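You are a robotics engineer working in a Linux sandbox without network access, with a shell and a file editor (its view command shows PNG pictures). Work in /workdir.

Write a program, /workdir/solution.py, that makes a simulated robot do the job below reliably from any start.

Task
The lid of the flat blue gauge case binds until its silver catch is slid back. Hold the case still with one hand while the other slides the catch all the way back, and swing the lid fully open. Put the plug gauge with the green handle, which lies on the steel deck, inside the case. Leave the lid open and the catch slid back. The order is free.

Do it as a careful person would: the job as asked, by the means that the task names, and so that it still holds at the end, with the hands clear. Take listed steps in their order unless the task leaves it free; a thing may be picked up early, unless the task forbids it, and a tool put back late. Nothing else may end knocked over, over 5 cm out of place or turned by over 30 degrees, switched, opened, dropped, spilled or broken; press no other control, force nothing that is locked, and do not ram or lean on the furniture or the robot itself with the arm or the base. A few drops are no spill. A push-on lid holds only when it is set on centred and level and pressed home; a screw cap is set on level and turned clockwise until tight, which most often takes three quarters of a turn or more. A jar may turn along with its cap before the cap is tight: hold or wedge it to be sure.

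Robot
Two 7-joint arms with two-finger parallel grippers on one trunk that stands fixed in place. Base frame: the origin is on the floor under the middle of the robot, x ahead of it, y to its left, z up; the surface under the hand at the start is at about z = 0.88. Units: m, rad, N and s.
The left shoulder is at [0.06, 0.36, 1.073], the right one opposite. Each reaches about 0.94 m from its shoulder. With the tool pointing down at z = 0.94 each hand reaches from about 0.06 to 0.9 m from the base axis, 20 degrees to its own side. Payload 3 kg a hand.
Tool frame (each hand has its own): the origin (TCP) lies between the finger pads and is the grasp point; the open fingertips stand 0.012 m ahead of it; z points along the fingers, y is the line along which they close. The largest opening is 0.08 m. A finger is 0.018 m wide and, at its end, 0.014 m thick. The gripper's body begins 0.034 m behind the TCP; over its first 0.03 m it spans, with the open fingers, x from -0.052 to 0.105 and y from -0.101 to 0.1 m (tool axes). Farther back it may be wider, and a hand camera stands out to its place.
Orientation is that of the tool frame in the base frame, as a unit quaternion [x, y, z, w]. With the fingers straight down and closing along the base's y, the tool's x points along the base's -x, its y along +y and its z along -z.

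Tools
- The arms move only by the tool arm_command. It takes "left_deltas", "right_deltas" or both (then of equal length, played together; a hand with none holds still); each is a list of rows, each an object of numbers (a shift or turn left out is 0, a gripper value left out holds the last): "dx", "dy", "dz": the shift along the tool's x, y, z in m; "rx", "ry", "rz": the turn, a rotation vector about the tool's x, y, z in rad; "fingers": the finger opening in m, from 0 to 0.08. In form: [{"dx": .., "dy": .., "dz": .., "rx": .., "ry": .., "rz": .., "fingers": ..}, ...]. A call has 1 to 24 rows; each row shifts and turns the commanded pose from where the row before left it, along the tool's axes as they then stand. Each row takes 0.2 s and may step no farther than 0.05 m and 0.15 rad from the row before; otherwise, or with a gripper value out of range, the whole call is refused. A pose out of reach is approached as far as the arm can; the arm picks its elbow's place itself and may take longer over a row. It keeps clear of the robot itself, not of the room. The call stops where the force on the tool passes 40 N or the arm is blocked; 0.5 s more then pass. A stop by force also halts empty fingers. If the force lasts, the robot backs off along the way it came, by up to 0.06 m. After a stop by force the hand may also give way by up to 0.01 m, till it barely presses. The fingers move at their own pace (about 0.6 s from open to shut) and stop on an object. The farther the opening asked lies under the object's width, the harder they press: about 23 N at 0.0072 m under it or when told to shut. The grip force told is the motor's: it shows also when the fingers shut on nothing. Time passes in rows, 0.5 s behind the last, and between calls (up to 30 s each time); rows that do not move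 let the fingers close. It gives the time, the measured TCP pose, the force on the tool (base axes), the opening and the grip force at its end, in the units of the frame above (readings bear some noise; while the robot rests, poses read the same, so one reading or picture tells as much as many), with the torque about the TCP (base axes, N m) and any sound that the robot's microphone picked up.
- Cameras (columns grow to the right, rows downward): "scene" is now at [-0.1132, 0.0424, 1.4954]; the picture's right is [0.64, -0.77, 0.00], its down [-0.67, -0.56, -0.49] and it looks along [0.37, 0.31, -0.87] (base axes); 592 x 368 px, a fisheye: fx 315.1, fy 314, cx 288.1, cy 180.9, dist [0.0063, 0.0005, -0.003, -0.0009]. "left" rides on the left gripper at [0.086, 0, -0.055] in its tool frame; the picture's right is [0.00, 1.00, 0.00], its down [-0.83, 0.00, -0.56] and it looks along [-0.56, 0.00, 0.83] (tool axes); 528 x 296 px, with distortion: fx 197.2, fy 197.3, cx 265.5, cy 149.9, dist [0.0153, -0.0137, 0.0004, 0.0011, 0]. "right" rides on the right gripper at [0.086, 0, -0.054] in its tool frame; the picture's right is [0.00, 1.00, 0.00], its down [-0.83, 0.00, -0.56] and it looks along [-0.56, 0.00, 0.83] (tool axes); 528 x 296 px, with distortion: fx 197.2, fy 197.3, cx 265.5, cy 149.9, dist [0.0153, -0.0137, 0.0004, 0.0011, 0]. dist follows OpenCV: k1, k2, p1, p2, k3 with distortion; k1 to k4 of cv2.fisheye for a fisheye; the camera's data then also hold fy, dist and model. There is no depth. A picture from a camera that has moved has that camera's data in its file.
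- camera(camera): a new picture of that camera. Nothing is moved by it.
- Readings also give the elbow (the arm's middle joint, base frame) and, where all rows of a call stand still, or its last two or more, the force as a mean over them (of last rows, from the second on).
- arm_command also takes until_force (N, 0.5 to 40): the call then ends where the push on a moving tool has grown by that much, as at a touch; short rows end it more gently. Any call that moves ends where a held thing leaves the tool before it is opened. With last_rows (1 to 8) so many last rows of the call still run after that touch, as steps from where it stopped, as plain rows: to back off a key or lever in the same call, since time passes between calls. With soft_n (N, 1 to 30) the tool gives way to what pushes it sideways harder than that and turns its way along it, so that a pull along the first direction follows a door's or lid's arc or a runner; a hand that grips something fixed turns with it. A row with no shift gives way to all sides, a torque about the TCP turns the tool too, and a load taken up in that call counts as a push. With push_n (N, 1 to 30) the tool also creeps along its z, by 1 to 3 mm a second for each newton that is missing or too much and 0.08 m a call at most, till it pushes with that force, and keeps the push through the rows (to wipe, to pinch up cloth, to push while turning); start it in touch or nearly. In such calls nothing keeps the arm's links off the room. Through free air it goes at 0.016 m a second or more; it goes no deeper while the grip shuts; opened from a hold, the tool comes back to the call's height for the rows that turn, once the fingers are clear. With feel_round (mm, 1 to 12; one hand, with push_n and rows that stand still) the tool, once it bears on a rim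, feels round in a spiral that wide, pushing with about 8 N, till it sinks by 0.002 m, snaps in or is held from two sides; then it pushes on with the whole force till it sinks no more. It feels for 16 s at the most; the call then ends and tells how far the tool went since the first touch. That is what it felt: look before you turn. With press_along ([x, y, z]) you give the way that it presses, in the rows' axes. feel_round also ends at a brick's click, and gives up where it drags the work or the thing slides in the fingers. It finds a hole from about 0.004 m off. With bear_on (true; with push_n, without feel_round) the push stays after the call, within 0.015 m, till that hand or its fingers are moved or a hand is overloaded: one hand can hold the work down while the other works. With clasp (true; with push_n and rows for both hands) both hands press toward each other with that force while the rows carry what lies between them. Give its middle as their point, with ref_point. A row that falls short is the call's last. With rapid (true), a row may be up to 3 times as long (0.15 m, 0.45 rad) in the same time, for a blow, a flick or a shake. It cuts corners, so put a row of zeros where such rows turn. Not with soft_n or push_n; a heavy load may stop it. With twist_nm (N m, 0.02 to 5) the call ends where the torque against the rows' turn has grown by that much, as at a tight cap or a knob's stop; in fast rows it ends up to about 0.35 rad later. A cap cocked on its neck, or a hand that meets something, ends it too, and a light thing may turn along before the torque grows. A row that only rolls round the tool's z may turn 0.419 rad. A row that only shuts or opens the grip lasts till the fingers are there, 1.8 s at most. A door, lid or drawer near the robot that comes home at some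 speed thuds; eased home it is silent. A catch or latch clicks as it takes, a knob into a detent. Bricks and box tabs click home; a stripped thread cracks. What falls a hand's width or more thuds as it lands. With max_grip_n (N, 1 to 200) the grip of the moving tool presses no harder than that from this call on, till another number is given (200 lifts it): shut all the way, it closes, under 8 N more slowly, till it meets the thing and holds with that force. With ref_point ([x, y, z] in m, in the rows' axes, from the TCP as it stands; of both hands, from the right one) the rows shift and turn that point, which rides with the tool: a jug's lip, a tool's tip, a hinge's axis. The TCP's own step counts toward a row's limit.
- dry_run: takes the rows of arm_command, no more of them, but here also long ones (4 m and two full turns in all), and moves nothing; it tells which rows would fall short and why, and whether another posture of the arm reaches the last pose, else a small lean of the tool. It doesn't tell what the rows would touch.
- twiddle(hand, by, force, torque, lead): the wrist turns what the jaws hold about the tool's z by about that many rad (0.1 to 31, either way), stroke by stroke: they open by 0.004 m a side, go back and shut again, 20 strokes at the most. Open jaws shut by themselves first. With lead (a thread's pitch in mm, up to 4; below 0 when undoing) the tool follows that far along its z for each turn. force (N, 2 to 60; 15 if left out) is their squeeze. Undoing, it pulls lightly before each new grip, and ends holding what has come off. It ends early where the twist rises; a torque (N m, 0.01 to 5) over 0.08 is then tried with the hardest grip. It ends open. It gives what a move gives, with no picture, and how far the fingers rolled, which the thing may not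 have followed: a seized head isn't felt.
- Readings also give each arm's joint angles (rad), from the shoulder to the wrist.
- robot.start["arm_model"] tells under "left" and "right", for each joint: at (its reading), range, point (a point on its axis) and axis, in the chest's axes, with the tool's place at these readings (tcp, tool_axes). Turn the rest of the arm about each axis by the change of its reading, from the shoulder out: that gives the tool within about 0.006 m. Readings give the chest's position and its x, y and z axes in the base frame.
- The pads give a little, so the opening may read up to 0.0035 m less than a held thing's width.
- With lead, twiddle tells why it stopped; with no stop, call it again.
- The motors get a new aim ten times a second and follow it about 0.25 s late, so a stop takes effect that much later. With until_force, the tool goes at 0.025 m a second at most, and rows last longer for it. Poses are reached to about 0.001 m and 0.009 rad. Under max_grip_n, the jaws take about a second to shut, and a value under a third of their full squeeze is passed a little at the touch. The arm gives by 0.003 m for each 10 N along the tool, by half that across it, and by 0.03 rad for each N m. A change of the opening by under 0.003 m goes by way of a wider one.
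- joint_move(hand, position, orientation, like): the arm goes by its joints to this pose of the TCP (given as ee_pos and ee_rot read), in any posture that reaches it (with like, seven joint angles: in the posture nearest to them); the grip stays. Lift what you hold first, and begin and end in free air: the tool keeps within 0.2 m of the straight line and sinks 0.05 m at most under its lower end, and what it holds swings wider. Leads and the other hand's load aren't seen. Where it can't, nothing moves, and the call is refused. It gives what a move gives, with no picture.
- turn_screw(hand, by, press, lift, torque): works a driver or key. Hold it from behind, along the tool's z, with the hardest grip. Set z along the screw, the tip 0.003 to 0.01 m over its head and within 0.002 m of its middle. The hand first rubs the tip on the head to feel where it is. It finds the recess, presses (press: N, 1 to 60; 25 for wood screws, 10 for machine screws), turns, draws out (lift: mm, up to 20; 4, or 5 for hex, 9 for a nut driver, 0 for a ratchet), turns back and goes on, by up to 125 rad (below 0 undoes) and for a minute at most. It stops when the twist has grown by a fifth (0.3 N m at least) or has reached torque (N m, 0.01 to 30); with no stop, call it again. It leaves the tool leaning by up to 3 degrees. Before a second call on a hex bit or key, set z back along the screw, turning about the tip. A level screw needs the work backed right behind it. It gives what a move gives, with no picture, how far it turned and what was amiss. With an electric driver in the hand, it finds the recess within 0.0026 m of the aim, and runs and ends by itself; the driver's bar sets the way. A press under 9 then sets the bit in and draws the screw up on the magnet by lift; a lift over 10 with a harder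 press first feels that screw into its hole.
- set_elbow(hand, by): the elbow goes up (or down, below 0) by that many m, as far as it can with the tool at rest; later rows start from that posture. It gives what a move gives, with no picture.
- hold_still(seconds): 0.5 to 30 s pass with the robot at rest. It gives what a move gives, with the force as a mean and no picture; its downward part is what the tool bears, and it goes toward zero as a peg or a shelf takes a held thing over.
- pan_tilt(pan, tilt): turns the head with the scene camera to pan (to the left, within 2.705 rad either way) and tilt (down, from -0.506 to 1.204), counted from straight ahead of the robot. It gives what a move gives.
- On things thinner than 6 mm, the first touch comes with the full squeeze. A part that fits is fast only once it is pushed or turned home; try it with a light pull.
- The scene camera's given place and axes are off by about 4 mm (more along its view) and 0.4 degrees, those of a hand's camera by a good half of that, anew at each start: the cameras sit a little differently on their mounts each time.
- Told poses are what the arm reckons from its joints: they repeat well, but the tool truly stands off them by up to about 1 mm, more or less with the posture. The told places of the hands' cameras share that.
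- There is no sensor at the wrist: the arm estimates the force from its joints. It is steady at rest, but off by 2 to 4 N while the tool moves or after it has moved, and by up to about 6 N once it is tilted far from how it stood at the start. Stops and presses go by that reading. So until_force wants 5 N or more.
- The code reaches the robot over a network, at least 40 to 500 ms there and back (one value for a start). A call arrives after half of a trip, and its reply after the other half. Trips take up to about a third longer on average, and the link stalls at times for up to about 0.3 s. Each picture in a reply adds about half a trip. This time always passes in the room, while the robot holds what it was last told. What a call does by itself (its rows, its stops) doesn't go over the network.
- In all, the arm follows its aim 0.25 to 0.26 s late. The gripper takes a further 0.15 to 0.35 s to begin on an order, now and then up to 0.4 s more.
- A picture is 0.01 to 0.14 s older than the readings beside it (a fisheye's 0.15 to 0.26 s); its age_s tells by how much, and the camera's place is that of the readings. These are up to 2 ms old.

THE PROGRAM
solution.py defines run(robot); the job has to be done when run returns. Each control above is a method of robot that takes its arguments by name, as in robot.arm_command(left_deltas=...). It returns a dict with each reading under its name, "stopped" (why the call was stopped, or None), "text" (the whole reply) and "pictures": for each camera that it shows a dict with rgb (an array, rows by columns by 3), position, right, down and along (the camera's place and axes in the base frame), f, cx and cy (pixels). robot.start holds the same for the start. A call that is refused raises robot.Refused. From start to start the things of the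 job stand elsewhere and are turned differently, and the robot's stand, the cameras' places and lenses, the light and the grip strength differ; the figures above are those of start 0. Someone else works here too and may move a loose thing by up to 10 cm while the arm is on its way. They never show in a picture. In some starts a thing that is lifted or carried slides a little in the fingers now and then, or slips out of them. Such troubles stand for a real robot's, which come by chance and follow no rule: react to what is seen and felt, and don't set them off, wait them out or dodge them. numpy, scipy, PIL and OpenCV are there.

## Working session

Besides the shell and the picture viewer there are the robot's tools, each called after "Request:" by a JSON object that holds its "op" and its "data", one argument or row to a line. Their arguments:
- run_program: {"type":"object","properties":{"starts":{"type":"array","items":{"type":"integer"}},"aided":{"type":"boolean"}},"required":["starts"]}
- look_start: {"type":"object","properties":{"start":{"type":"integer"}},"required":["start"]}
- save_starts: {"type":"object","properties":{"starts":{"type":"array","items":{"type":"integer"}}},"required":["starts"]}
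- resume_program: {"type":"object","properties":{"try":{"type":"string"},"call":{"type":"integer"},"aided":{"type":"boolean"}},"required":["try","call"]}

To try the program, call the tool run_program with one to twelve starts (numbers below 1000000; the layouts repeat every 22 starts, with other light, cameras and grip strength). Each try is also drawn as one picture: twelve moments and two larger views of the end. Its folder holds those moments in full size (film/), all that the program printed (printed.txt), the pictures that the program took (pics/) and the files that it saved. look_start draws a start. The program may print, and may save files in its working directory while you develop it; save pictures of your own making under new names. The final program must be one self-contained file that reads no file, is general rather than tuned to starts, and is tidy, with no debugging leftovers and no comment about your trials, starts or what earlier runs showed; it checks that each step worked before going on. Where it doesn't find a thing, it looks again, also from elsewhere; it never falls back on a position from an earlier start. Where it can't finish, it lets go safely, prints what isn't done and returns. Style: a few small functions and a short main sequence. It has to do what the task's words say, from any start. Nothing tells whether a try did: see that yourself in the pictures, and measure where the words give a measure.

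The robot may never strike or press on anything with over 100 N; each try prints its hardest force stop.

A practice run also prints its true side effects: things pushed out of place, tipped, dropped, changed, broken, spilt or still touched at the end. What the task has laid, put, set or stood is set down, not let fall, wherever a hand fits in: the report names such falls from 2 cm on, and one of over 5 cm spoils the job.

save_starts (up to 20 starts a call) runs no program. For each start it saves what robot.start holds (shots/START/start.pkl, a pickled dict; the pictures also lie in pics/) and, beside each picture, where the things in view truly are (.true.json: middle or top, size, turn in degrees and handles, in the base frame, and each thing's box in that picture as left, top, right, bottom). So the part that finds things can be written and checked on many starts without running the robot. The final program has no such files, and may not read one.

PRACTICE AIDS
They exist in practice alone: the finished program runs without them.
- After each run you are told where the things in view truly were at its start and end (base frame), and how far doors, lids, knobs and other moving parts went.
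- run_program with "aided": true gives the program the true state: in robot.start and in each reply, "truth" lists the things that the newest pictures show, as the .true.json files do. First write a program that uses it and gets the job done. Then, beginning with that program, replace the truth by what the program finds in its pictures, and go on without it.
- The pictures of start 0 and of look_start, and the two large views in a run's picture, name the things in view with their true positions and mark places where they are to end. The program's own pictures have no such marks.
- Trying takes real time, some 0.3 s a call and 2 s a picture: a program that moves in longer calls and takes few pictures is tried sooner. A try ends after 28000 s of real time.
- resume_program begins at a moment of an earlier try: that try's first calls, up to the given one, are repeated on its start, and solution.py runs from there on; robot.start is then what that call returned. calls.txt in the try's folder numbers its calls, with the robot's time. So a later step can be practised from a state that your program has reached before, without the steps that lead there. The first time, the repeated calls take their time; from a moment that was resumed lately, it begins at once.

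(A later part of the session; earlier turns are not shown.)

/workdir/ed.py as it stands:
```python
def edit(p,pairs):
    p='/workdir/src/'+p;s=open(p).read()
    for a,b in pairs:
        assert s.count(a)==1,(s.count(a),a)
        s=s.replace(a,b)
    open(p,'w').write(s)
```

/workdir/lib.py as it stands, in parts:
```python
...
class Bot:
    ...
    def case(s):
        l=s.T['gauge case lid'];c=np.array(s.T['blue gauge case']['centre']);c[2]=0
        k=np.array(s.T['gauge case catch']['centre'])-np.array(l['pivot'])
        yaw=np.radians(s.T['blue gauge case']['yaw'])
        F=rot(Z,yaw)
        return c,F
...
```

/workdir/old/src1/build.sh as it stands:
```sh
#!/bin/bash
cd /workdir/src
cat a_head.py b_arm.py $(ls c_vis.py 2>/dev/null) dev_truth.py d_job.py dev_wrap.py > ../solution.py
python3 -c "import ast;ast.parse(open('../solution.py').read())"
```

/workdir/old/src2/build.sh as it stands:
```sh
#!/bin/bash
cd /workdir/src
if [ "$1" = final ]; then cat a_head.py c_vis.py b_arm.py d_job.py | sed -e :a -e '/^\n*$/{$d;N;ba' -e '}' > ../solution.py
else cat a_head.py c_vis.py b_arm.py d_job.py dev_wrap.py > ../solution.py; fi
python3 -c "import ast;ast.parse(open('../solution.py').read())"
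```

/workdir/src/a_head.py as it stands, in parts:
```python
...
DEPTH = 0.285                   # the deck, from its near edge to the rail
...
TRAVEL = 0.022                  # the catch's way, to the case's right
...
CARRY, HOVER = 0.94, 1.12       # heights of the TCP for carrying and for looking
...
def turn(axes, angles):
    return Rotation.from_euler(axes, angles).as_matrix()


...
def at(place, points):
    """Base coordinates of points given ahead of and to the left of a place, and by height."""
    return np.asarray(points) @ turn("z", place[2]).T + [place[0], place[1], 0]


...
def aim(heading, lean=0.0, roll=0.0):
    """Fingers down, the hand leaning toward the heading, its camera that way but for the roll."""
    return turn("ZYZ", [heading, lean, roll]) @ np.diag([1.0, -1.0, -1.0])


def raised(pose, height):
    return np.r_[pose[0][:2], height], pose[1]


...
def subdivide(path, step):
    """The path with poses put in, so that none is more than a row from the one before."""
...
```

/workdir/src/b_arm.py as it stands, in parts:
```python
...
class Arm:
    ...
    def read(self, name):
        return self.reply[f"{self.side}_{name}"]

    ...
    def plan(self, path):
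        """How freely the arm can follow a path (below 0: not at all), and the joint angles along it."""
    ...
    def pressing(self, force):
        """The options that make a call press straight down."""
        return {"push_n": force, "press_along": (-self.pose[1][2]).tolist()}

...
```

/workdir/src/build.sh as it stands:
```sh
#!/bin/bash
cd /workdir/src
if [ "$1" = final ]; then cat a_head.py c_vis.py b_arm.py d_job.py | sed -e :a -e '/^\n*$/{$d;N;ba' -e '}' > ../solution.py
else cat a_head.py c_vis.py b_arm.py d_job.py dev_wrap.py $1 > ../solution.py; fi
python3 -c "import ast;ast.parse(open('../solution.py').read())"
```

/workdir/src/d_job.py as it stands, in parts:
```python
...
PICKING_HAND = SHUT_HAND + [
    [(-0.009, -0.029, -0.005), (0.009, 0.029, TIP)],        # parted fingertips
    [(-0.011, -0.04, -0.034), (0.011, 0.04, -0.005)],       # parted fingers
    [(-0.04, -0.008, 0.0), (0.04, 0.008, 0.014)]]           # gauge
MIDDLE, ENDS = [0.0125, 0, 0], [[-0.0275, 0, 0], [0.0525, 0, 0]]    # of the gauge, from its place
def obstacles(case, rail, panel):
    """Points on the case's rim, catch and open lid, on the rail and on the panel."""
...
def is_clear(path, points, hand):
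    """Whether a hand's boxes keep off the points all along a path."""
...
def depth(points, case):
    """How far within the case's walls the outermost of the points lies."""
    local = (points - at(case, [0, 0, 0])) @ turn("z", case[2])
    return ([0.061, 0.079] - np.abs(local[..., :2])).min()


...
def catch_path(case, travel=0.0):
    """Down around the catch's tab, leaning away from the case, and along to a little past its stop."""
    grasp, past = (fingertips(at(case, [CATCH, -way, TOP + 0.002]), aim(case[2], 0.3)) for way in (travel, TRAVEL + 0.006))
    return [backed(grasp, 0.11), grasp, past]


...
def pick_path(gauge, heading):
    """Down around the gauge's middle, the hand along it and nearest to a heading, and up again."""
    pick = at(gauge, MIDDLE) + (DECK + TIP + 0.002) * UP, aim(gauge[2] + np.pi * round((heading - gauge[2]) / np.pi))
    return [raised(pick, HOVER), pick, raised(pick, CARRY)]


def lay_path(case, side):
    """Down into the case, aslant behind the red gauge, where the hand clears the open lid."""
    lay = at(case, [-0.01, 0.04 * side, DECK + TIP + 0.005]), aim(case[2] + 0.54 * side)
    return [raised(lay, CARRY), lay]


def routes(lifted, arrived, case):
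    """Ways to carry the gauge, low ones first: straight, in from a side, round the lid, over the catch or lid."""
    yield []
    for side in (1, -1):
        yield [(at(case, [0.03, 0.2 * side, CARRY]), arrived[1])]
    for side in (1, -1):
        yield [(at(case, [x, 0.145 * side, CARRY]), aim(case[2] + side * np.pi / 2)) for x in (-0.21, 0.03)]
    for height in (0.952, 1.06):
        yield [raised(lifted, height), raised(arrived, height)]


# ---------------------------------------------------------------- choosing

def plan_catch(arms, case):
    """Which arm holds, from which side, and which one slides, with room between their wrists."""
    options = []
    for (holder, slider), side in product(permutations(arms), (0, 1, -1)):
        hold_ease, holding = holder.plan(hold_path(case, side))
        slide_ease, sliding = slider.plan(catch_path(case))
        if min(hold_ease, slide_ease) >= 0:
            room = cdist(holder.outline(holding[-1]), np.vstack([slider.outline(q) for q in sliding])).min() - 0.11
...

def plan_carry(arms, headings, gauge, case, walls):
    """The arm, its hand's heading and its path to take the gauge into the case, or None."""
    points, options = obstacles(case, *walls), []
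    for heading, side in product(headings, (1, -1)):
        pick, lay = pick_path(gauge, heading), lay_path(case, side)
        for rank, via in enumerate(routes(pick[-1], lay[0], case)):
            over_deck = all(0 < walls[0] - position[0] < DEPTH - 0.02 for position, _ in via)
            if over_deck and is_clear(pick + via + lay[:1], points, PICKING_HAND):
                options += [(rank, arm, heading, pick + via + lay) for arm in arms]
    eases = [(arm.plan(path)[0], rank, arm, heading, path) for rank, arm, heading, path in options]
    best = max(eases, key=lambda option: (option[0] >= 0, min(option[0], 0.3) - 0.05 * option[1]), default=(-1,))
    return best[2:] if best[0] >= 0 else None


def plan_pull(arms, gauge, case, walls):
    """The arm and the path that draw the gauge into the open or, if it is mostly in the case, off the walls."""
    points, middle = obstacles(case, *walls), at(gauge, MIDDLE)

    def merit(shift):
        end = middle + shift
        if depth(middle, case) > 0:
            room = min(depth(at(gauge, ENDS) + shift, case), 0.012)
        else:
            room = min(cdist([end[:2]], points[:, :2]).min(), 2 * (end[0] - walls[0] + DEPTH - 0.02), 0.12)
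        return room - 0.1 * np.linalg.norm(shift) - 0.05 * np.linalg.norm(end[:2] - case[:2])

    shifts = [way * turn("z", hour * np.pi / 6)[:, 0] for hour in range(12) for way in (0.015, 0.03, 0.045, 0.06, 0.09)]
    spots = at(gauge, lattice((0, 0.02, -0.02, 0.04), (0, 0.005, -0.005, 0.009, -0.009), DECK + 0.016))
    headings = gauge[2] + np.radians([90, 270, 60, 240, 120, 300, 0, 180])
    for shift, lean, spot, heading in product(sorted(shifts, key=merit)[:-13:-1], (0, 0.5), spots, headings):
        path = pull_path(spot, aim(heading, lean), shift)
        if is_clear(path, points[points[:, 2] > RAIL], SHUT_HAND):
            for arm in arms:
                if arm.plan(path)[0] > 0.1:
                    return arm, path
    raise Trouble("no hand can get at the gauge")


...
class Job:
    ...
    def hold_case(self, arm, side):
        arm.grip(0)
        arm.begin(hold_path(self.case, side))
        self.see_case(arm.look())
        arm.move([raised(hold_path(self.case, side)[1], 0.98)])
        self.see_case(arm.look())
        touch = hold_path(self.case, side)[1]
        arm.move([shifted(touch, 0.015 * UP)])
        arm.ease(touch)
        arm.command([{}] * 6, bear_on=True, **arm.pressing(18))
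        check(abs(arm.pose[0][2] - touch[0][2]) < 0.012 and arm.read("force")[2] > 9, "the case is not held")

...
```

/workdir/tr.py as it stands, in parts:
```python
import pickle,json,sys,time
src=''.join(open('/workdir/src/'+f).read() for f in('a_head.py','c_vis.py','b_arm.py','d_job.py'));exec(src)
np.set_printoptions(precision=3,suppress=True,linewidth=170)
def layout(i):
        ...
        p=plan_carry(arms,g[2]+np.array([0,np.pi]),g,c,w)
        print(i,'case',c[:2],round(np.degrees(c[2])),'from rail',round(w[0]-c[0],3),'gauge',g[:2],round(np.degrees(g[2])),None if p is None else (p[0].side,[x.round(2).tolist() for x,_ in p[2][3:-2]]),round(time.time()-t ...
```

```bash
cd /workdir && cp -r src old/src3 && cat > e1.py <<'EOF'
from ed import edit
s=open('/workdir/src/d_job.py').read()
a=s.index('def routes(');b=s.index('# ---------------------------------------------------------------- choosing')
c=s.index('def plan_carry(');d=s.index('def plan_pull(')
edit('d_job.py',[(s[a:b],'''def routes(lifted, arrived, case):
    """Ways to carry the gauge: straight, over the lid, in from the front or a side, and round the lid."""
    yield []
    yield [raised(lifted, 1.06), raised(arrived, 1.06)]
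    for side in (1, -1):
        for x, y in ((0.13, 0.05), (0.06, 0.12), (0.03, 0.2)):
            yield [(at(case, [x, y * side, CARRY]), arrived[1])]
        edgeways = aim(case[2] + side * np.pi / 2)
        bend = [(at(case, [x, y * side, CARRY]), edgeways) for x, y in ((-0.22, 0.1), (-0.13, 0.14), (0.03, 0.14))]
        yield from (bend, bend[1:], bend[2:])


def risk(path, rail):
    """A carry's length in cm, counting for more where a fall would end badly: high up or by the deck's edges."""
    x, _, z = np.array([position for position, _ in subdivide(path, 0.01)]).T
    outside = np.maximum(x - rail + 0.04, 3 * (rail - DEPTH + 0.05 - x))
    return np.sum(1 + 20 * (z > CARRY + 0.005) + 100 * outside.clip(0))


'''),(s[c:d],'''def plan_carry(arms, headings, gauge, case, walls):
    """The arm, its hand's heading and its safest path to take the gauge into the case, or None."""
    points, options, best, least = obstacles(case, *walls), [], None, np.inf
    for heading, side in product(headings, (1, -1)):
        pick, lay = pick_path(gauge, heading), lay_path(case, side)
        paths = [pick + via + lay for via in routes(pick[-1], lay[0], case)]
        options += [(risk(path[1:], walls[0]), heading, path) for path in paths]
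    for cost, heading, path in sorted(options, key=lambda option: option[0]):
        if cost < least and is_clear(path[:-1], points, PICKING_HAND):
            for arm in arms:
                ease = arm.plan(path)[0]
                if ease >= 0 and (total := cost + 300 * max(0.3 - ease, 0)) < least:
                    best, least = (arm, heading, path), total
    return best


'''),
("for way in (travel, TRAVEL + 0.006))","for way in (travel, TRAVEL + 0.008))"),
("arm.pressing(18))","arm.pressing(24))"),
])
EOF
python3 e1.py && sed -i 's/None if p is None else (p\[0\].side,/None if p is None else (p[0].side,round(risk(p[2][1:],w[0])),round(p[0].plan(p[2])[0],2),"rail",round(w[0],3),/' tr.py && time python3 tr.py
```

```text
0 case [0.465 0.109] -106 from rail 0.171 gauge [0.541 0.388] 125 ('left', 1146, np.float64(0.47), 'rail', np.float64(0.636), [[0.53, 0.4, 1.06], [0.43, 0.13, 1.06]]) 0.7
1 case [ 0.522 -0.135] 8 from rail 0.114 gauge [0.617 0.486] -81 None 1.2
2 case [ 0.495 -0.184] -165 from rail 0.196 gauge [0.611 0.224] 101 ('left', 94, 0.5, 'rail', np.float64(0.691), [[0.58, -0.02, 0.94], [0.43, -0.06, 0.94]]) 0.3
3 case [ 0.46  -0.063] 101 from rail 0.126 gauge [0.494 0.089] 215 ('left', 37, np.float64(0.48), 'rail', np.float64(0.586), [[0.39, 0.06, 0.94]]) 0.2
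4 case [ 0.547 -0.09 ] 143 from rail 0.139 gauge [0.62  0.324] 88 ('left', 52, 0.5, 'rail', np.float64(0.686), []) 0.1
5 case [ 0.488 -0.029] 113 from rail 0.198 gauge [0.547 0.551] 109 ('left', 93, 0.5, 'rail', np.float64(0.686), [[0.66, 0.08, 0.94]]) 1.0
6 case [ 0.543 -0.186] 121 from rail 0.143 gauge [0.522 0.096] 21 ('left', 39, 0.5, 'rail', np.float64(0.686), []) 0.1
7 case [ 0.595 -0.098] -179 from rail 0.1 gauge [0.639 0.198] 241 ('left', 36, 0.5, 'rail', np.float64(0.695), []) 0.1
8 case [0.433 0.2  ] -129 from rail 0.203 gauge [0.615 0.176] 235 None 0.7
9 case [ 0.46  -0.189] 114 from rail 0.171 gauge [0.427 0.162] 256 ('left', 49, np.float64(0.38), 'rail', np.float64(0.631), [[0.55, -0.09, 0.94]]) 0.4
10 case [ 0.475 -0.029] 35 from rail 0.111 gauge [0.529 0.184] 167 ('left', 32, 0.5, 'rail', np.float64(0.586), []) 0.1
11 case [ 0.518 -0.03 ] 108 from rail 0.168 gauge [0.467 0.214] 77 ('left', 39, np.float64(0.41), 'rail', np.float64(0.686), []) 0.2
12 case [ 0.436 -0.38 ] 135 from rail 0.2 gauge [ 0.378 -0.005] 13 ('right', 73, np.float64(0.35), 'rail', np.float64(0.636), [[0.48, -0.25, 0.94]]) 0.4
13 case [ 0.461 -0.099] -2 from rail 0.222 gauge [0.531 0.182] 258 ('right', 36, 0.5, 'rail', np.float64(0.683), []) 0.2
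14 case [ 0.446 -0.189] 84 from rail 0.14 gauge [0.469 0.291] -75 ('left', 59, np.float64(0.37), 'rail', np.float64(0.586), []) 0.4
15 case [ 0.515 -0.317] -154 from rail 0.121 gauge [0.489 0.21 ] 28 ('left', 65, 0.5, 'rail', np.float64(0.636), [[0.43, -0.2, 0.94]]) 0.2
16 case [ 0.479 -0.051] 23 from rail 0.107 gauge [0.539 0.228] 262 ('right', 36, np.float64(0.35), 'rail', np.float64(0.586), []) 0.2
17 case [ 0.455 -0.123] -158 from rail 0.181 gauge [0.499 0.183] 134 ('left', 80, 0.5, 'rail', np.float64(0.636), [[0.52, 0.06, 0.94], [0.37, -0.0, 0.94]]) 0.3
18 case [ 0.451 -0.104] 83 from rail 0.135 gauge [0.5   0.037] 144 ('left', 34, 0.5, 'rail', np.float64(0.586), [[0.42, 0.03, 0.94]]) 0.2
19 case [ 0.415 -0.223] -4 from rail 0.221 gauge [0.419 0.244] 99 ('right', 55, np.float64(0.28), 'rail', np.float64(0.636), []) 1.2
20 case [ 0.444 -0.129] 178 from rail 0.142 gauge [0.462 0.145] -48 ('left', 34, 0.5, 'rail', np.float64(0.586), []) 0.1
21 case [ 0.535 -0.328] 82 from rail 0.101 gauge [0.476 0.037] -80 ('right', 47, np.float64(0.42), 'rail', np.float64(0.636), []) 0.3
real	0m9.594s
user	0m10.022s
sys	0m0.176s
```

```bash
cd /workdir && cat > tr2.py <<'EOF'
from tr import *
i=int(sys.argv[1]);arms,case,gauge,walls=layout(i)
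points=obstacles(case,*walls)
for heading,side in product(gauge[2]+np.array([0,np.pi]),(1,-1)):
    pick,lay=pick_path(gauge,heading),lay_path(case,side)
    for k,via in enumerate(routes(pick[-1],lay[0],case)):
        p=pick+via+lay
        segs=[is_clear(p[j:j+2],points,PICKING_HAND) for j in range(len(p)-2)]
        print(round(np.degrees(heading))%360,side,k,round(risk(p[1:],walls[0])),''.join('.' if s else 'X' for s in segs),[round(float(a.plan(p)[0]),2) for a in arms] if all(segs) else '')
EOF
python3 tr2.py 0
```

```text
125 1 0 41 ..X 
125 1 1 1167 ..... [0.26, -1.0]
125 1 2 70 ..X. 
125 1 3 61 ..X. 
125 1 4 134 ..X. 
125 1 5 136 ..XX.. 
125 1 6 110 ..X.. 
125 1 7 59 ..X. 
125 1 8 96 ..XX 
125 1 9 270 ..XX 
125 1 10 758 ..X. 
125 1 11 484 ..XX.. 
125 1 12 477 ..X.. 
125 1 13 321 ..X. 
125 -1 0 40 ..X 
125 -1 1 1146 ..... [0.47, -1.0]
125 -1 2 72 ..XX 
125 -1 3 68 ..X. 
125 -1 4 141 ..X. 
125 -1 5 144 ..XX.. 
125 -1 6 118 ..X.. 
125 -1 7 67 ..X. 
125 -1 8 104 ..XX 
125 -1 9 270 ..X. 
125 -1 10 749 ..X. 
125 -1 11 475 ..XX.. 
125 -1 12 468 ..X.. 
125 -1 13 313 ..X. 
305 1 0 41 ..X 
305 1 1 1167 ..... [-0.33, -1.0]
305 1 2 70 ..X. 
305 1 3 61 ..X. 
305 1 4 134 ..X. 
305 1 5 131 ..XX.. 
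305 1 6 110 ..X.. 
305 1 7 59 ..X. 
305 1 8 96 ..XX 
305 1 9 270 ..XX 
305 1 10 758 ..X. 
305 1 11 490 ..XX.. 
305 1 12 477 ..X.. 
305 1 13 321 ..X. 
305 -1 0 40 ..X 
305 -1 1 1146 ..... [-0.03, -1.0]
305 -1 2 72 ..XX 
305 -1 3 68 ..X. 
305 -1 4 141 ..X. 
305 -1 5 139 ..XX.. 
305 -1 6 118 ..X.. 
305 -1 7 67 ..X. 
305 -1 8 104 ..XX 
305 -1 9 270 ..X. 
305 -1 10 749 ..X. 
305 -1 11 481 ..XX.. 
305 -1 12 468 ..X.. 
305 -1 13 313 ..X. 
```

```bash
cd /workdir && sed -i 's/((-0.22, 0.1), (-0.13, 0.14), (0.03, 0.14))/((-0.23, 0.11), (-0.13, 0.14), (0.03, 0.14))/' src/d_job.py && python3 tr2.py 0 | grep -v X
```

```text
125 1 1 1167 ..... [0.26, -1.0]
125 -1 1 1146 ..... [0.47, -1.0]
305 1 1 1167 ..... [-0.33, -1.0]
305 -1 1 1146 ..... [-0.03, -1.0]
```

```bash
cd /workdir && python3 tr2.py 0 | awk '$3==5||$3==11'; cat > tr3.py <<'EOF'
from tr import *
arms,case,gauge,walls=layout(0)
points=obstacles(case,*walls)
pick,lay=pick_path(gauge,gauge[2]),lay_path(case,1)
via=list(routes(pick[-1],lay[0],case))[5]
L=lambda p:((p-at(case,[0,0,0]))@turn('z',case[2]))
low, high = np.swapaxes(PICKING_HAND, 0, 1)
for position,rotation in subdivide([pick[-1]]+via+lay[:1],0.01):
    local = ((points - position) @ rotation)[:, None]
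    d=np.linalg.norm(local - np.clip(local, low, high), axis=2);i,j=np.unravel_index(d.argmin(),d.shape)
    print(L(position),round(np.degrees(np.arctan2(rotation[1,0],rotation[0,0])-case[2]))%360,round(d.min(),4),L(points[i]),j)
EOF
python3 tr3.py
```

```text
125 1 5 154 ...X.. 
125 1 11 492 ...X.. 
125 -1 5 162 ...X.. 
125 -1 11 483 ...X.. 
305 1 5 149 ...X.. 
305 1 11 498 ...X.. 
305 -1 5 157 ...X.. 
305 -1 11 489 ...X.. 
[-0.297 -0.013  0.94 ] 231 0.0793 [-0.296  0.093  0.894] 7
[-0.293 -0.006  0.94 ] 223 0.0747 [-0.327  0.084  0.894] 5
[-0.289  0.     0.94 ] 215 0.0695 [-0.319  0.086  0.894] 5
[-0.286  0.007  0.94 ] 208 0.0648 [-0.304  0.091  0.894] 5
[-0.282  0.014  0.94 ] 200 0.0607 [-0.296  0.093  0.894] 5
[-0.278  0.021  0.94 ] 192 0.0561 [-0.304  0.091  0.894] 5
[-0.275  0.028  0.94 ] 184 0.0513 [-0.296  0.093  0.894] 5
[-0.271  0.035  0.94 ] 176 0.0472 [-0.288  0.095  0.894] 5
[-0.267  0.041  0.94 ] 168 0.0439 [-0.281  0.097  0.894] 5
[-0.263  0.048  0.94 ] 161 0.0389 [-0.304  0.091  0.894] 7
[-0.26   0.055  0.94 ] 153 0.0346 [-0.296  0.093  0.894] 7
[-0.256  0.062  0.94 ] 145 0.0325 [-0.288  0.095  0.894] 7
[-0.252  0.069  0.94 ] 137 0.032 [-0.281  0.097  0.894] 7
[-0.249  0.076  0.94 ] 129 0.032 [-0.265  0.102  0.894] 7
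[-0.245  0.083  0.94 ] 121 0.032 [-0.25   0.106  0.894] 7
[-0.241  0.089  0.94 ] 114 0.032 [-0.242  0.108  0.894] 7
[-0.237  0.096  0.94 ] 106 0.0251 [-0.121  0.081  1.033] 2
[-0.234  0.103  0.94 ] 98 0.017 [-0.121  0.081  1.033] 2
[-0.23  0.11  0.94] 90 0.0105 [-0.121  0.081  1.033] 2
[-0.221  0.113  0.94 ] 90 0.0097 [-0.121  0.081  1.033] 2
[-0.212  0.115  0.94 ] 90 0.0125 [-0.115  0.081  1.009] 2
[-0.203  0.118  0.94 ] 90 0.0152 [-0.115  0.081  1.009] 2
[-0.194  0.121  0.94 ] 90 0.0179 [-0.115  0.081  1.009] 2
[-0.185  0.124  0.94 ] 90 0.0152 [-0.121  0.081  1.033] 4
[-0.175  0.126  0.94 ] 90 0.0084 [-0.121  0.081  1.033] 4
[-0.166  0.129  0.94 ] 90 0.0073 [-0.121  0.081  1.033] 4
[-0.157  0.132  0.94 ] 90 0.0073 [-0.121  0.081  1.033] 4
[-0.148  0.135  0.94 ] 90 0.0039 [-0.1    0.081  1.038] 4
[-0.139  0.137  0.94 ] 90 0.0043 [-0.121  0.081  1.033] 3
[-0.13  0.14  0.94] 90 0.007 [-0.115  0.081  1.009] 3
[-0.121  0.14   0.94 ] 90 0.007 [-0.115  0.081  1.009] 3
[-0.111  0.14   0.94 ] 90 0.007 [-0.115  0.081  1.009] 3
[-0.102  0.14   0.94 ] 90 0.007 [-0.115  0.081  1.009] 3
[-0.092  0.14   0.94 ] 90 0.007 [-0.098  0.081  1.032] 3
[-0.083  0.14   0.94 ] 90 0.007 [-0.098  0.081  1.032] 3
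[-0.074  0.14   0.94 ] 90 0.007 [-0.091  0.081  1.006] 3
[-0.064  0.14   0.94 ] 90 0.007 [-0.084  0.081  0.979] 3
[-0.055  0.14   0.94 ] 90 0.0091 [-0.1    0.081  1.038] 4
[-0.045  0.14   0.94 ] 90 0.0103 [-0.1    0.081  1.038] 4
[-0.036  0.14   0.94 ] 90 0.0168 [-0.1    0.081  1.038] 4
[-0.026  0.14   0.94 ] 90 0.0249 [-0.098  0.081  1.032] 4
[-0.017  0.14   0.94 ] 90 0.0262 [-0.018  0.081  0.908] 7
[-0.008  0.14   0.94 ] 90 0.0262 [-0.009  0.081  0.908] 7
[0.002 0.14  0.94 ] 90 0.0262 [0.    0.081 0.908] 7
[0.011 0.14  0.94 ] 90 0.0262 [0.018 0.081 0.908] 7
[0.021 0.14  0.94 ] 90 0.0262 [0.018 0.081 0.908] 7
[0.03 0.14 0.94] 90 0.0262 [0.027 0.081 0.908] 7
[0.026 0.131 0.94 ] 85 0.0204 [0.027 0.081 0.908] 7
[0.023 0.122 0.94 ] 79 0.018 [0.018 0.081 0.908] 7
[0.019 0.113 0.94 ] 74 0.018 [0.009 0.081 0.908] 7
[0.015 0.104 0.94 ] 69 0.018 [0.    0.081 0.908] 7
[0.012 0.095 0.94 ] 63 0.018 [0.    0.081 0.908] 7
[0.008 0.085 0.94 ] 58 0.018 [0.    0.081 0.908] 7
[0.005 0.076 0.94 ] 52 0.018 [0.    0.081 0.908] 7
[0.001 0.067 0.94 ] 47 0.018 [0.009 0.081 0.908] 7
[-0.003  0.058  0.94 ] 42 0.018 [0.018 0.081 0.908] 7
[-0.006  0.049  0.94 ] 36 0.0183 [0.018 0.081 0.908] 7
[-0.01  0.04  0.94] 31 0.0188 [-0.082  0.081  0.971] 2
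```

```bash
cd /workdir && sed -i 's/((-0.23, 0.11), (-0.13, 0.14), (0.03, 0.14))/((-0.23, 0.112), (-0.15, 0.143), (0.03, 0.143))/' src/d_job.py && python3 tr2.py 0 | grep -v X; cat > tr4.py <<'EOF'
from tr import *
from multiprocessing import Pool
def f(i):
    rng=np.random.default_rng(i);arms,c,g,w=layout(i);out=[]
    for k in range(8):
        for _ in range(100):
            a=rng.uniform(0,7);d=rng.uniform(0.03,0.1);g2=g+[d*np.cos(a),d*np.sin(a),rng.normal(0,0.3)]
            E=at(g2,ENDS)
            if (E[:,0]<w[0]-0.01).all() and (E[:,0]>w[0]-DEPTH+0.01).all() and (E[:,1]<w[1]-0.01).all() and min(depth(e,c) for e in E)<-0.02 and max(depth(e,c) for e in E)<-0.02:break
        p=plan_carry(arms,g2[2]+np.array([0,np.pi]),g2,c,w)
        out.append('-' if p is None else ('H' if max(x[2] for x,_ in p[2][1:])>1 else '')+str(round(risk(p[2][1:],w[0]))))
    return i,out
with Pool(4) as P:
    for r in P.map(f,range(22)):print(*r)
EOF
nproc; time OMP_NUM_THREADS=1 python3 tr4.py
```

```text
125 1 1 1167 ..... [0.26, -1.0]
125 1 5 166 ...... [0.09, -1.0]
125 1 6 131 ..... [0.13, -1.0]
125 1 11 524 ...... [0.09, -1.0]
125 1 12 514 ..... [0.09, -1.0]
125 -1 1 1146 ..... [0.47, -1.0]
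125 -1 5 173 ...... [-0.75, -1.0]
125 -1 6 138 ..... [-0.72, -1.0]
125 -1 11 524 ...... [0.09, -1.0]
125 -1 12 515 ..... [0.09, -1.0]
305 1 1 1167 ..... [-0.33, -1.0]
305 1 5 161 ...... [-1.0, -1.0]
305 1 11 530 ...... [-0.16, -1.0]
305 -1 1 1146 ..... [-0.03, -1.0]
305 -1 5 168 ...... [-1.0, -1.0]
305 -1 11 530 ...... [-0.03, -1.0]
2
0 ['122', '161', '136', '157', '137', '157', '122', '171']
1 ['65', '75', '69', '76', '-', '61', '66', '61']
2 ['104', '102', '91', '79', '86', '101', '74', '106']
3 ['29', '-', '-', '31', '29', '29', '29', '-']
4 ['46', '53', '57', '59', '49', '48', '48', '49']
5 ['91', '-', '-', '93', '89', '61', '106', '90']
6 ['41', '34', '42', '40', '37', '37', '42', '33']
7 ['27', '41', '35', '42', '30', '27', '-', '34']
8 ['-', '-', '-', '25', '-', '25', '-', '-']
9 ['44', '39', '42', '128', '45', '41', '87', '38']
10 ['24', '25', '28', '26', '37', '27', '-', '33']
11 ['46', '42', '44', '34', '34', '33', '37', '46']
12 ['52', '47', '50', '50', '51', '46', '42', '49']
13 ['38', '39', '33', '40', '41', '37', '43', '30']
14 ['58', '61', '54', '53', '51', '57', '63', '61']
15 ['57', '69', '61', '72', '55', '67', '56', '67']
16 ['31', '40', '37', '41', '-', '37', '31', '33']
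17 ['82', '91', '76', '94', '91', '62', '90', '83']
18 ['29', '38', '-', '-', '31', '-', '-', '-']
19 ['58', '51', '58', '56', '46', '61', '51', '58']
20 ['40', '31', '41', '35', '37', '37', '36', '28']
21 ['42', '52', '48', '43', '50', '43', '50', '41']
real	0m31.800s
user	0m59.535s
sys	0m0.192s
```

```bash
cd /workdir && src/build.sh && wc -l solution.py
```

```text
773 solution.py
```

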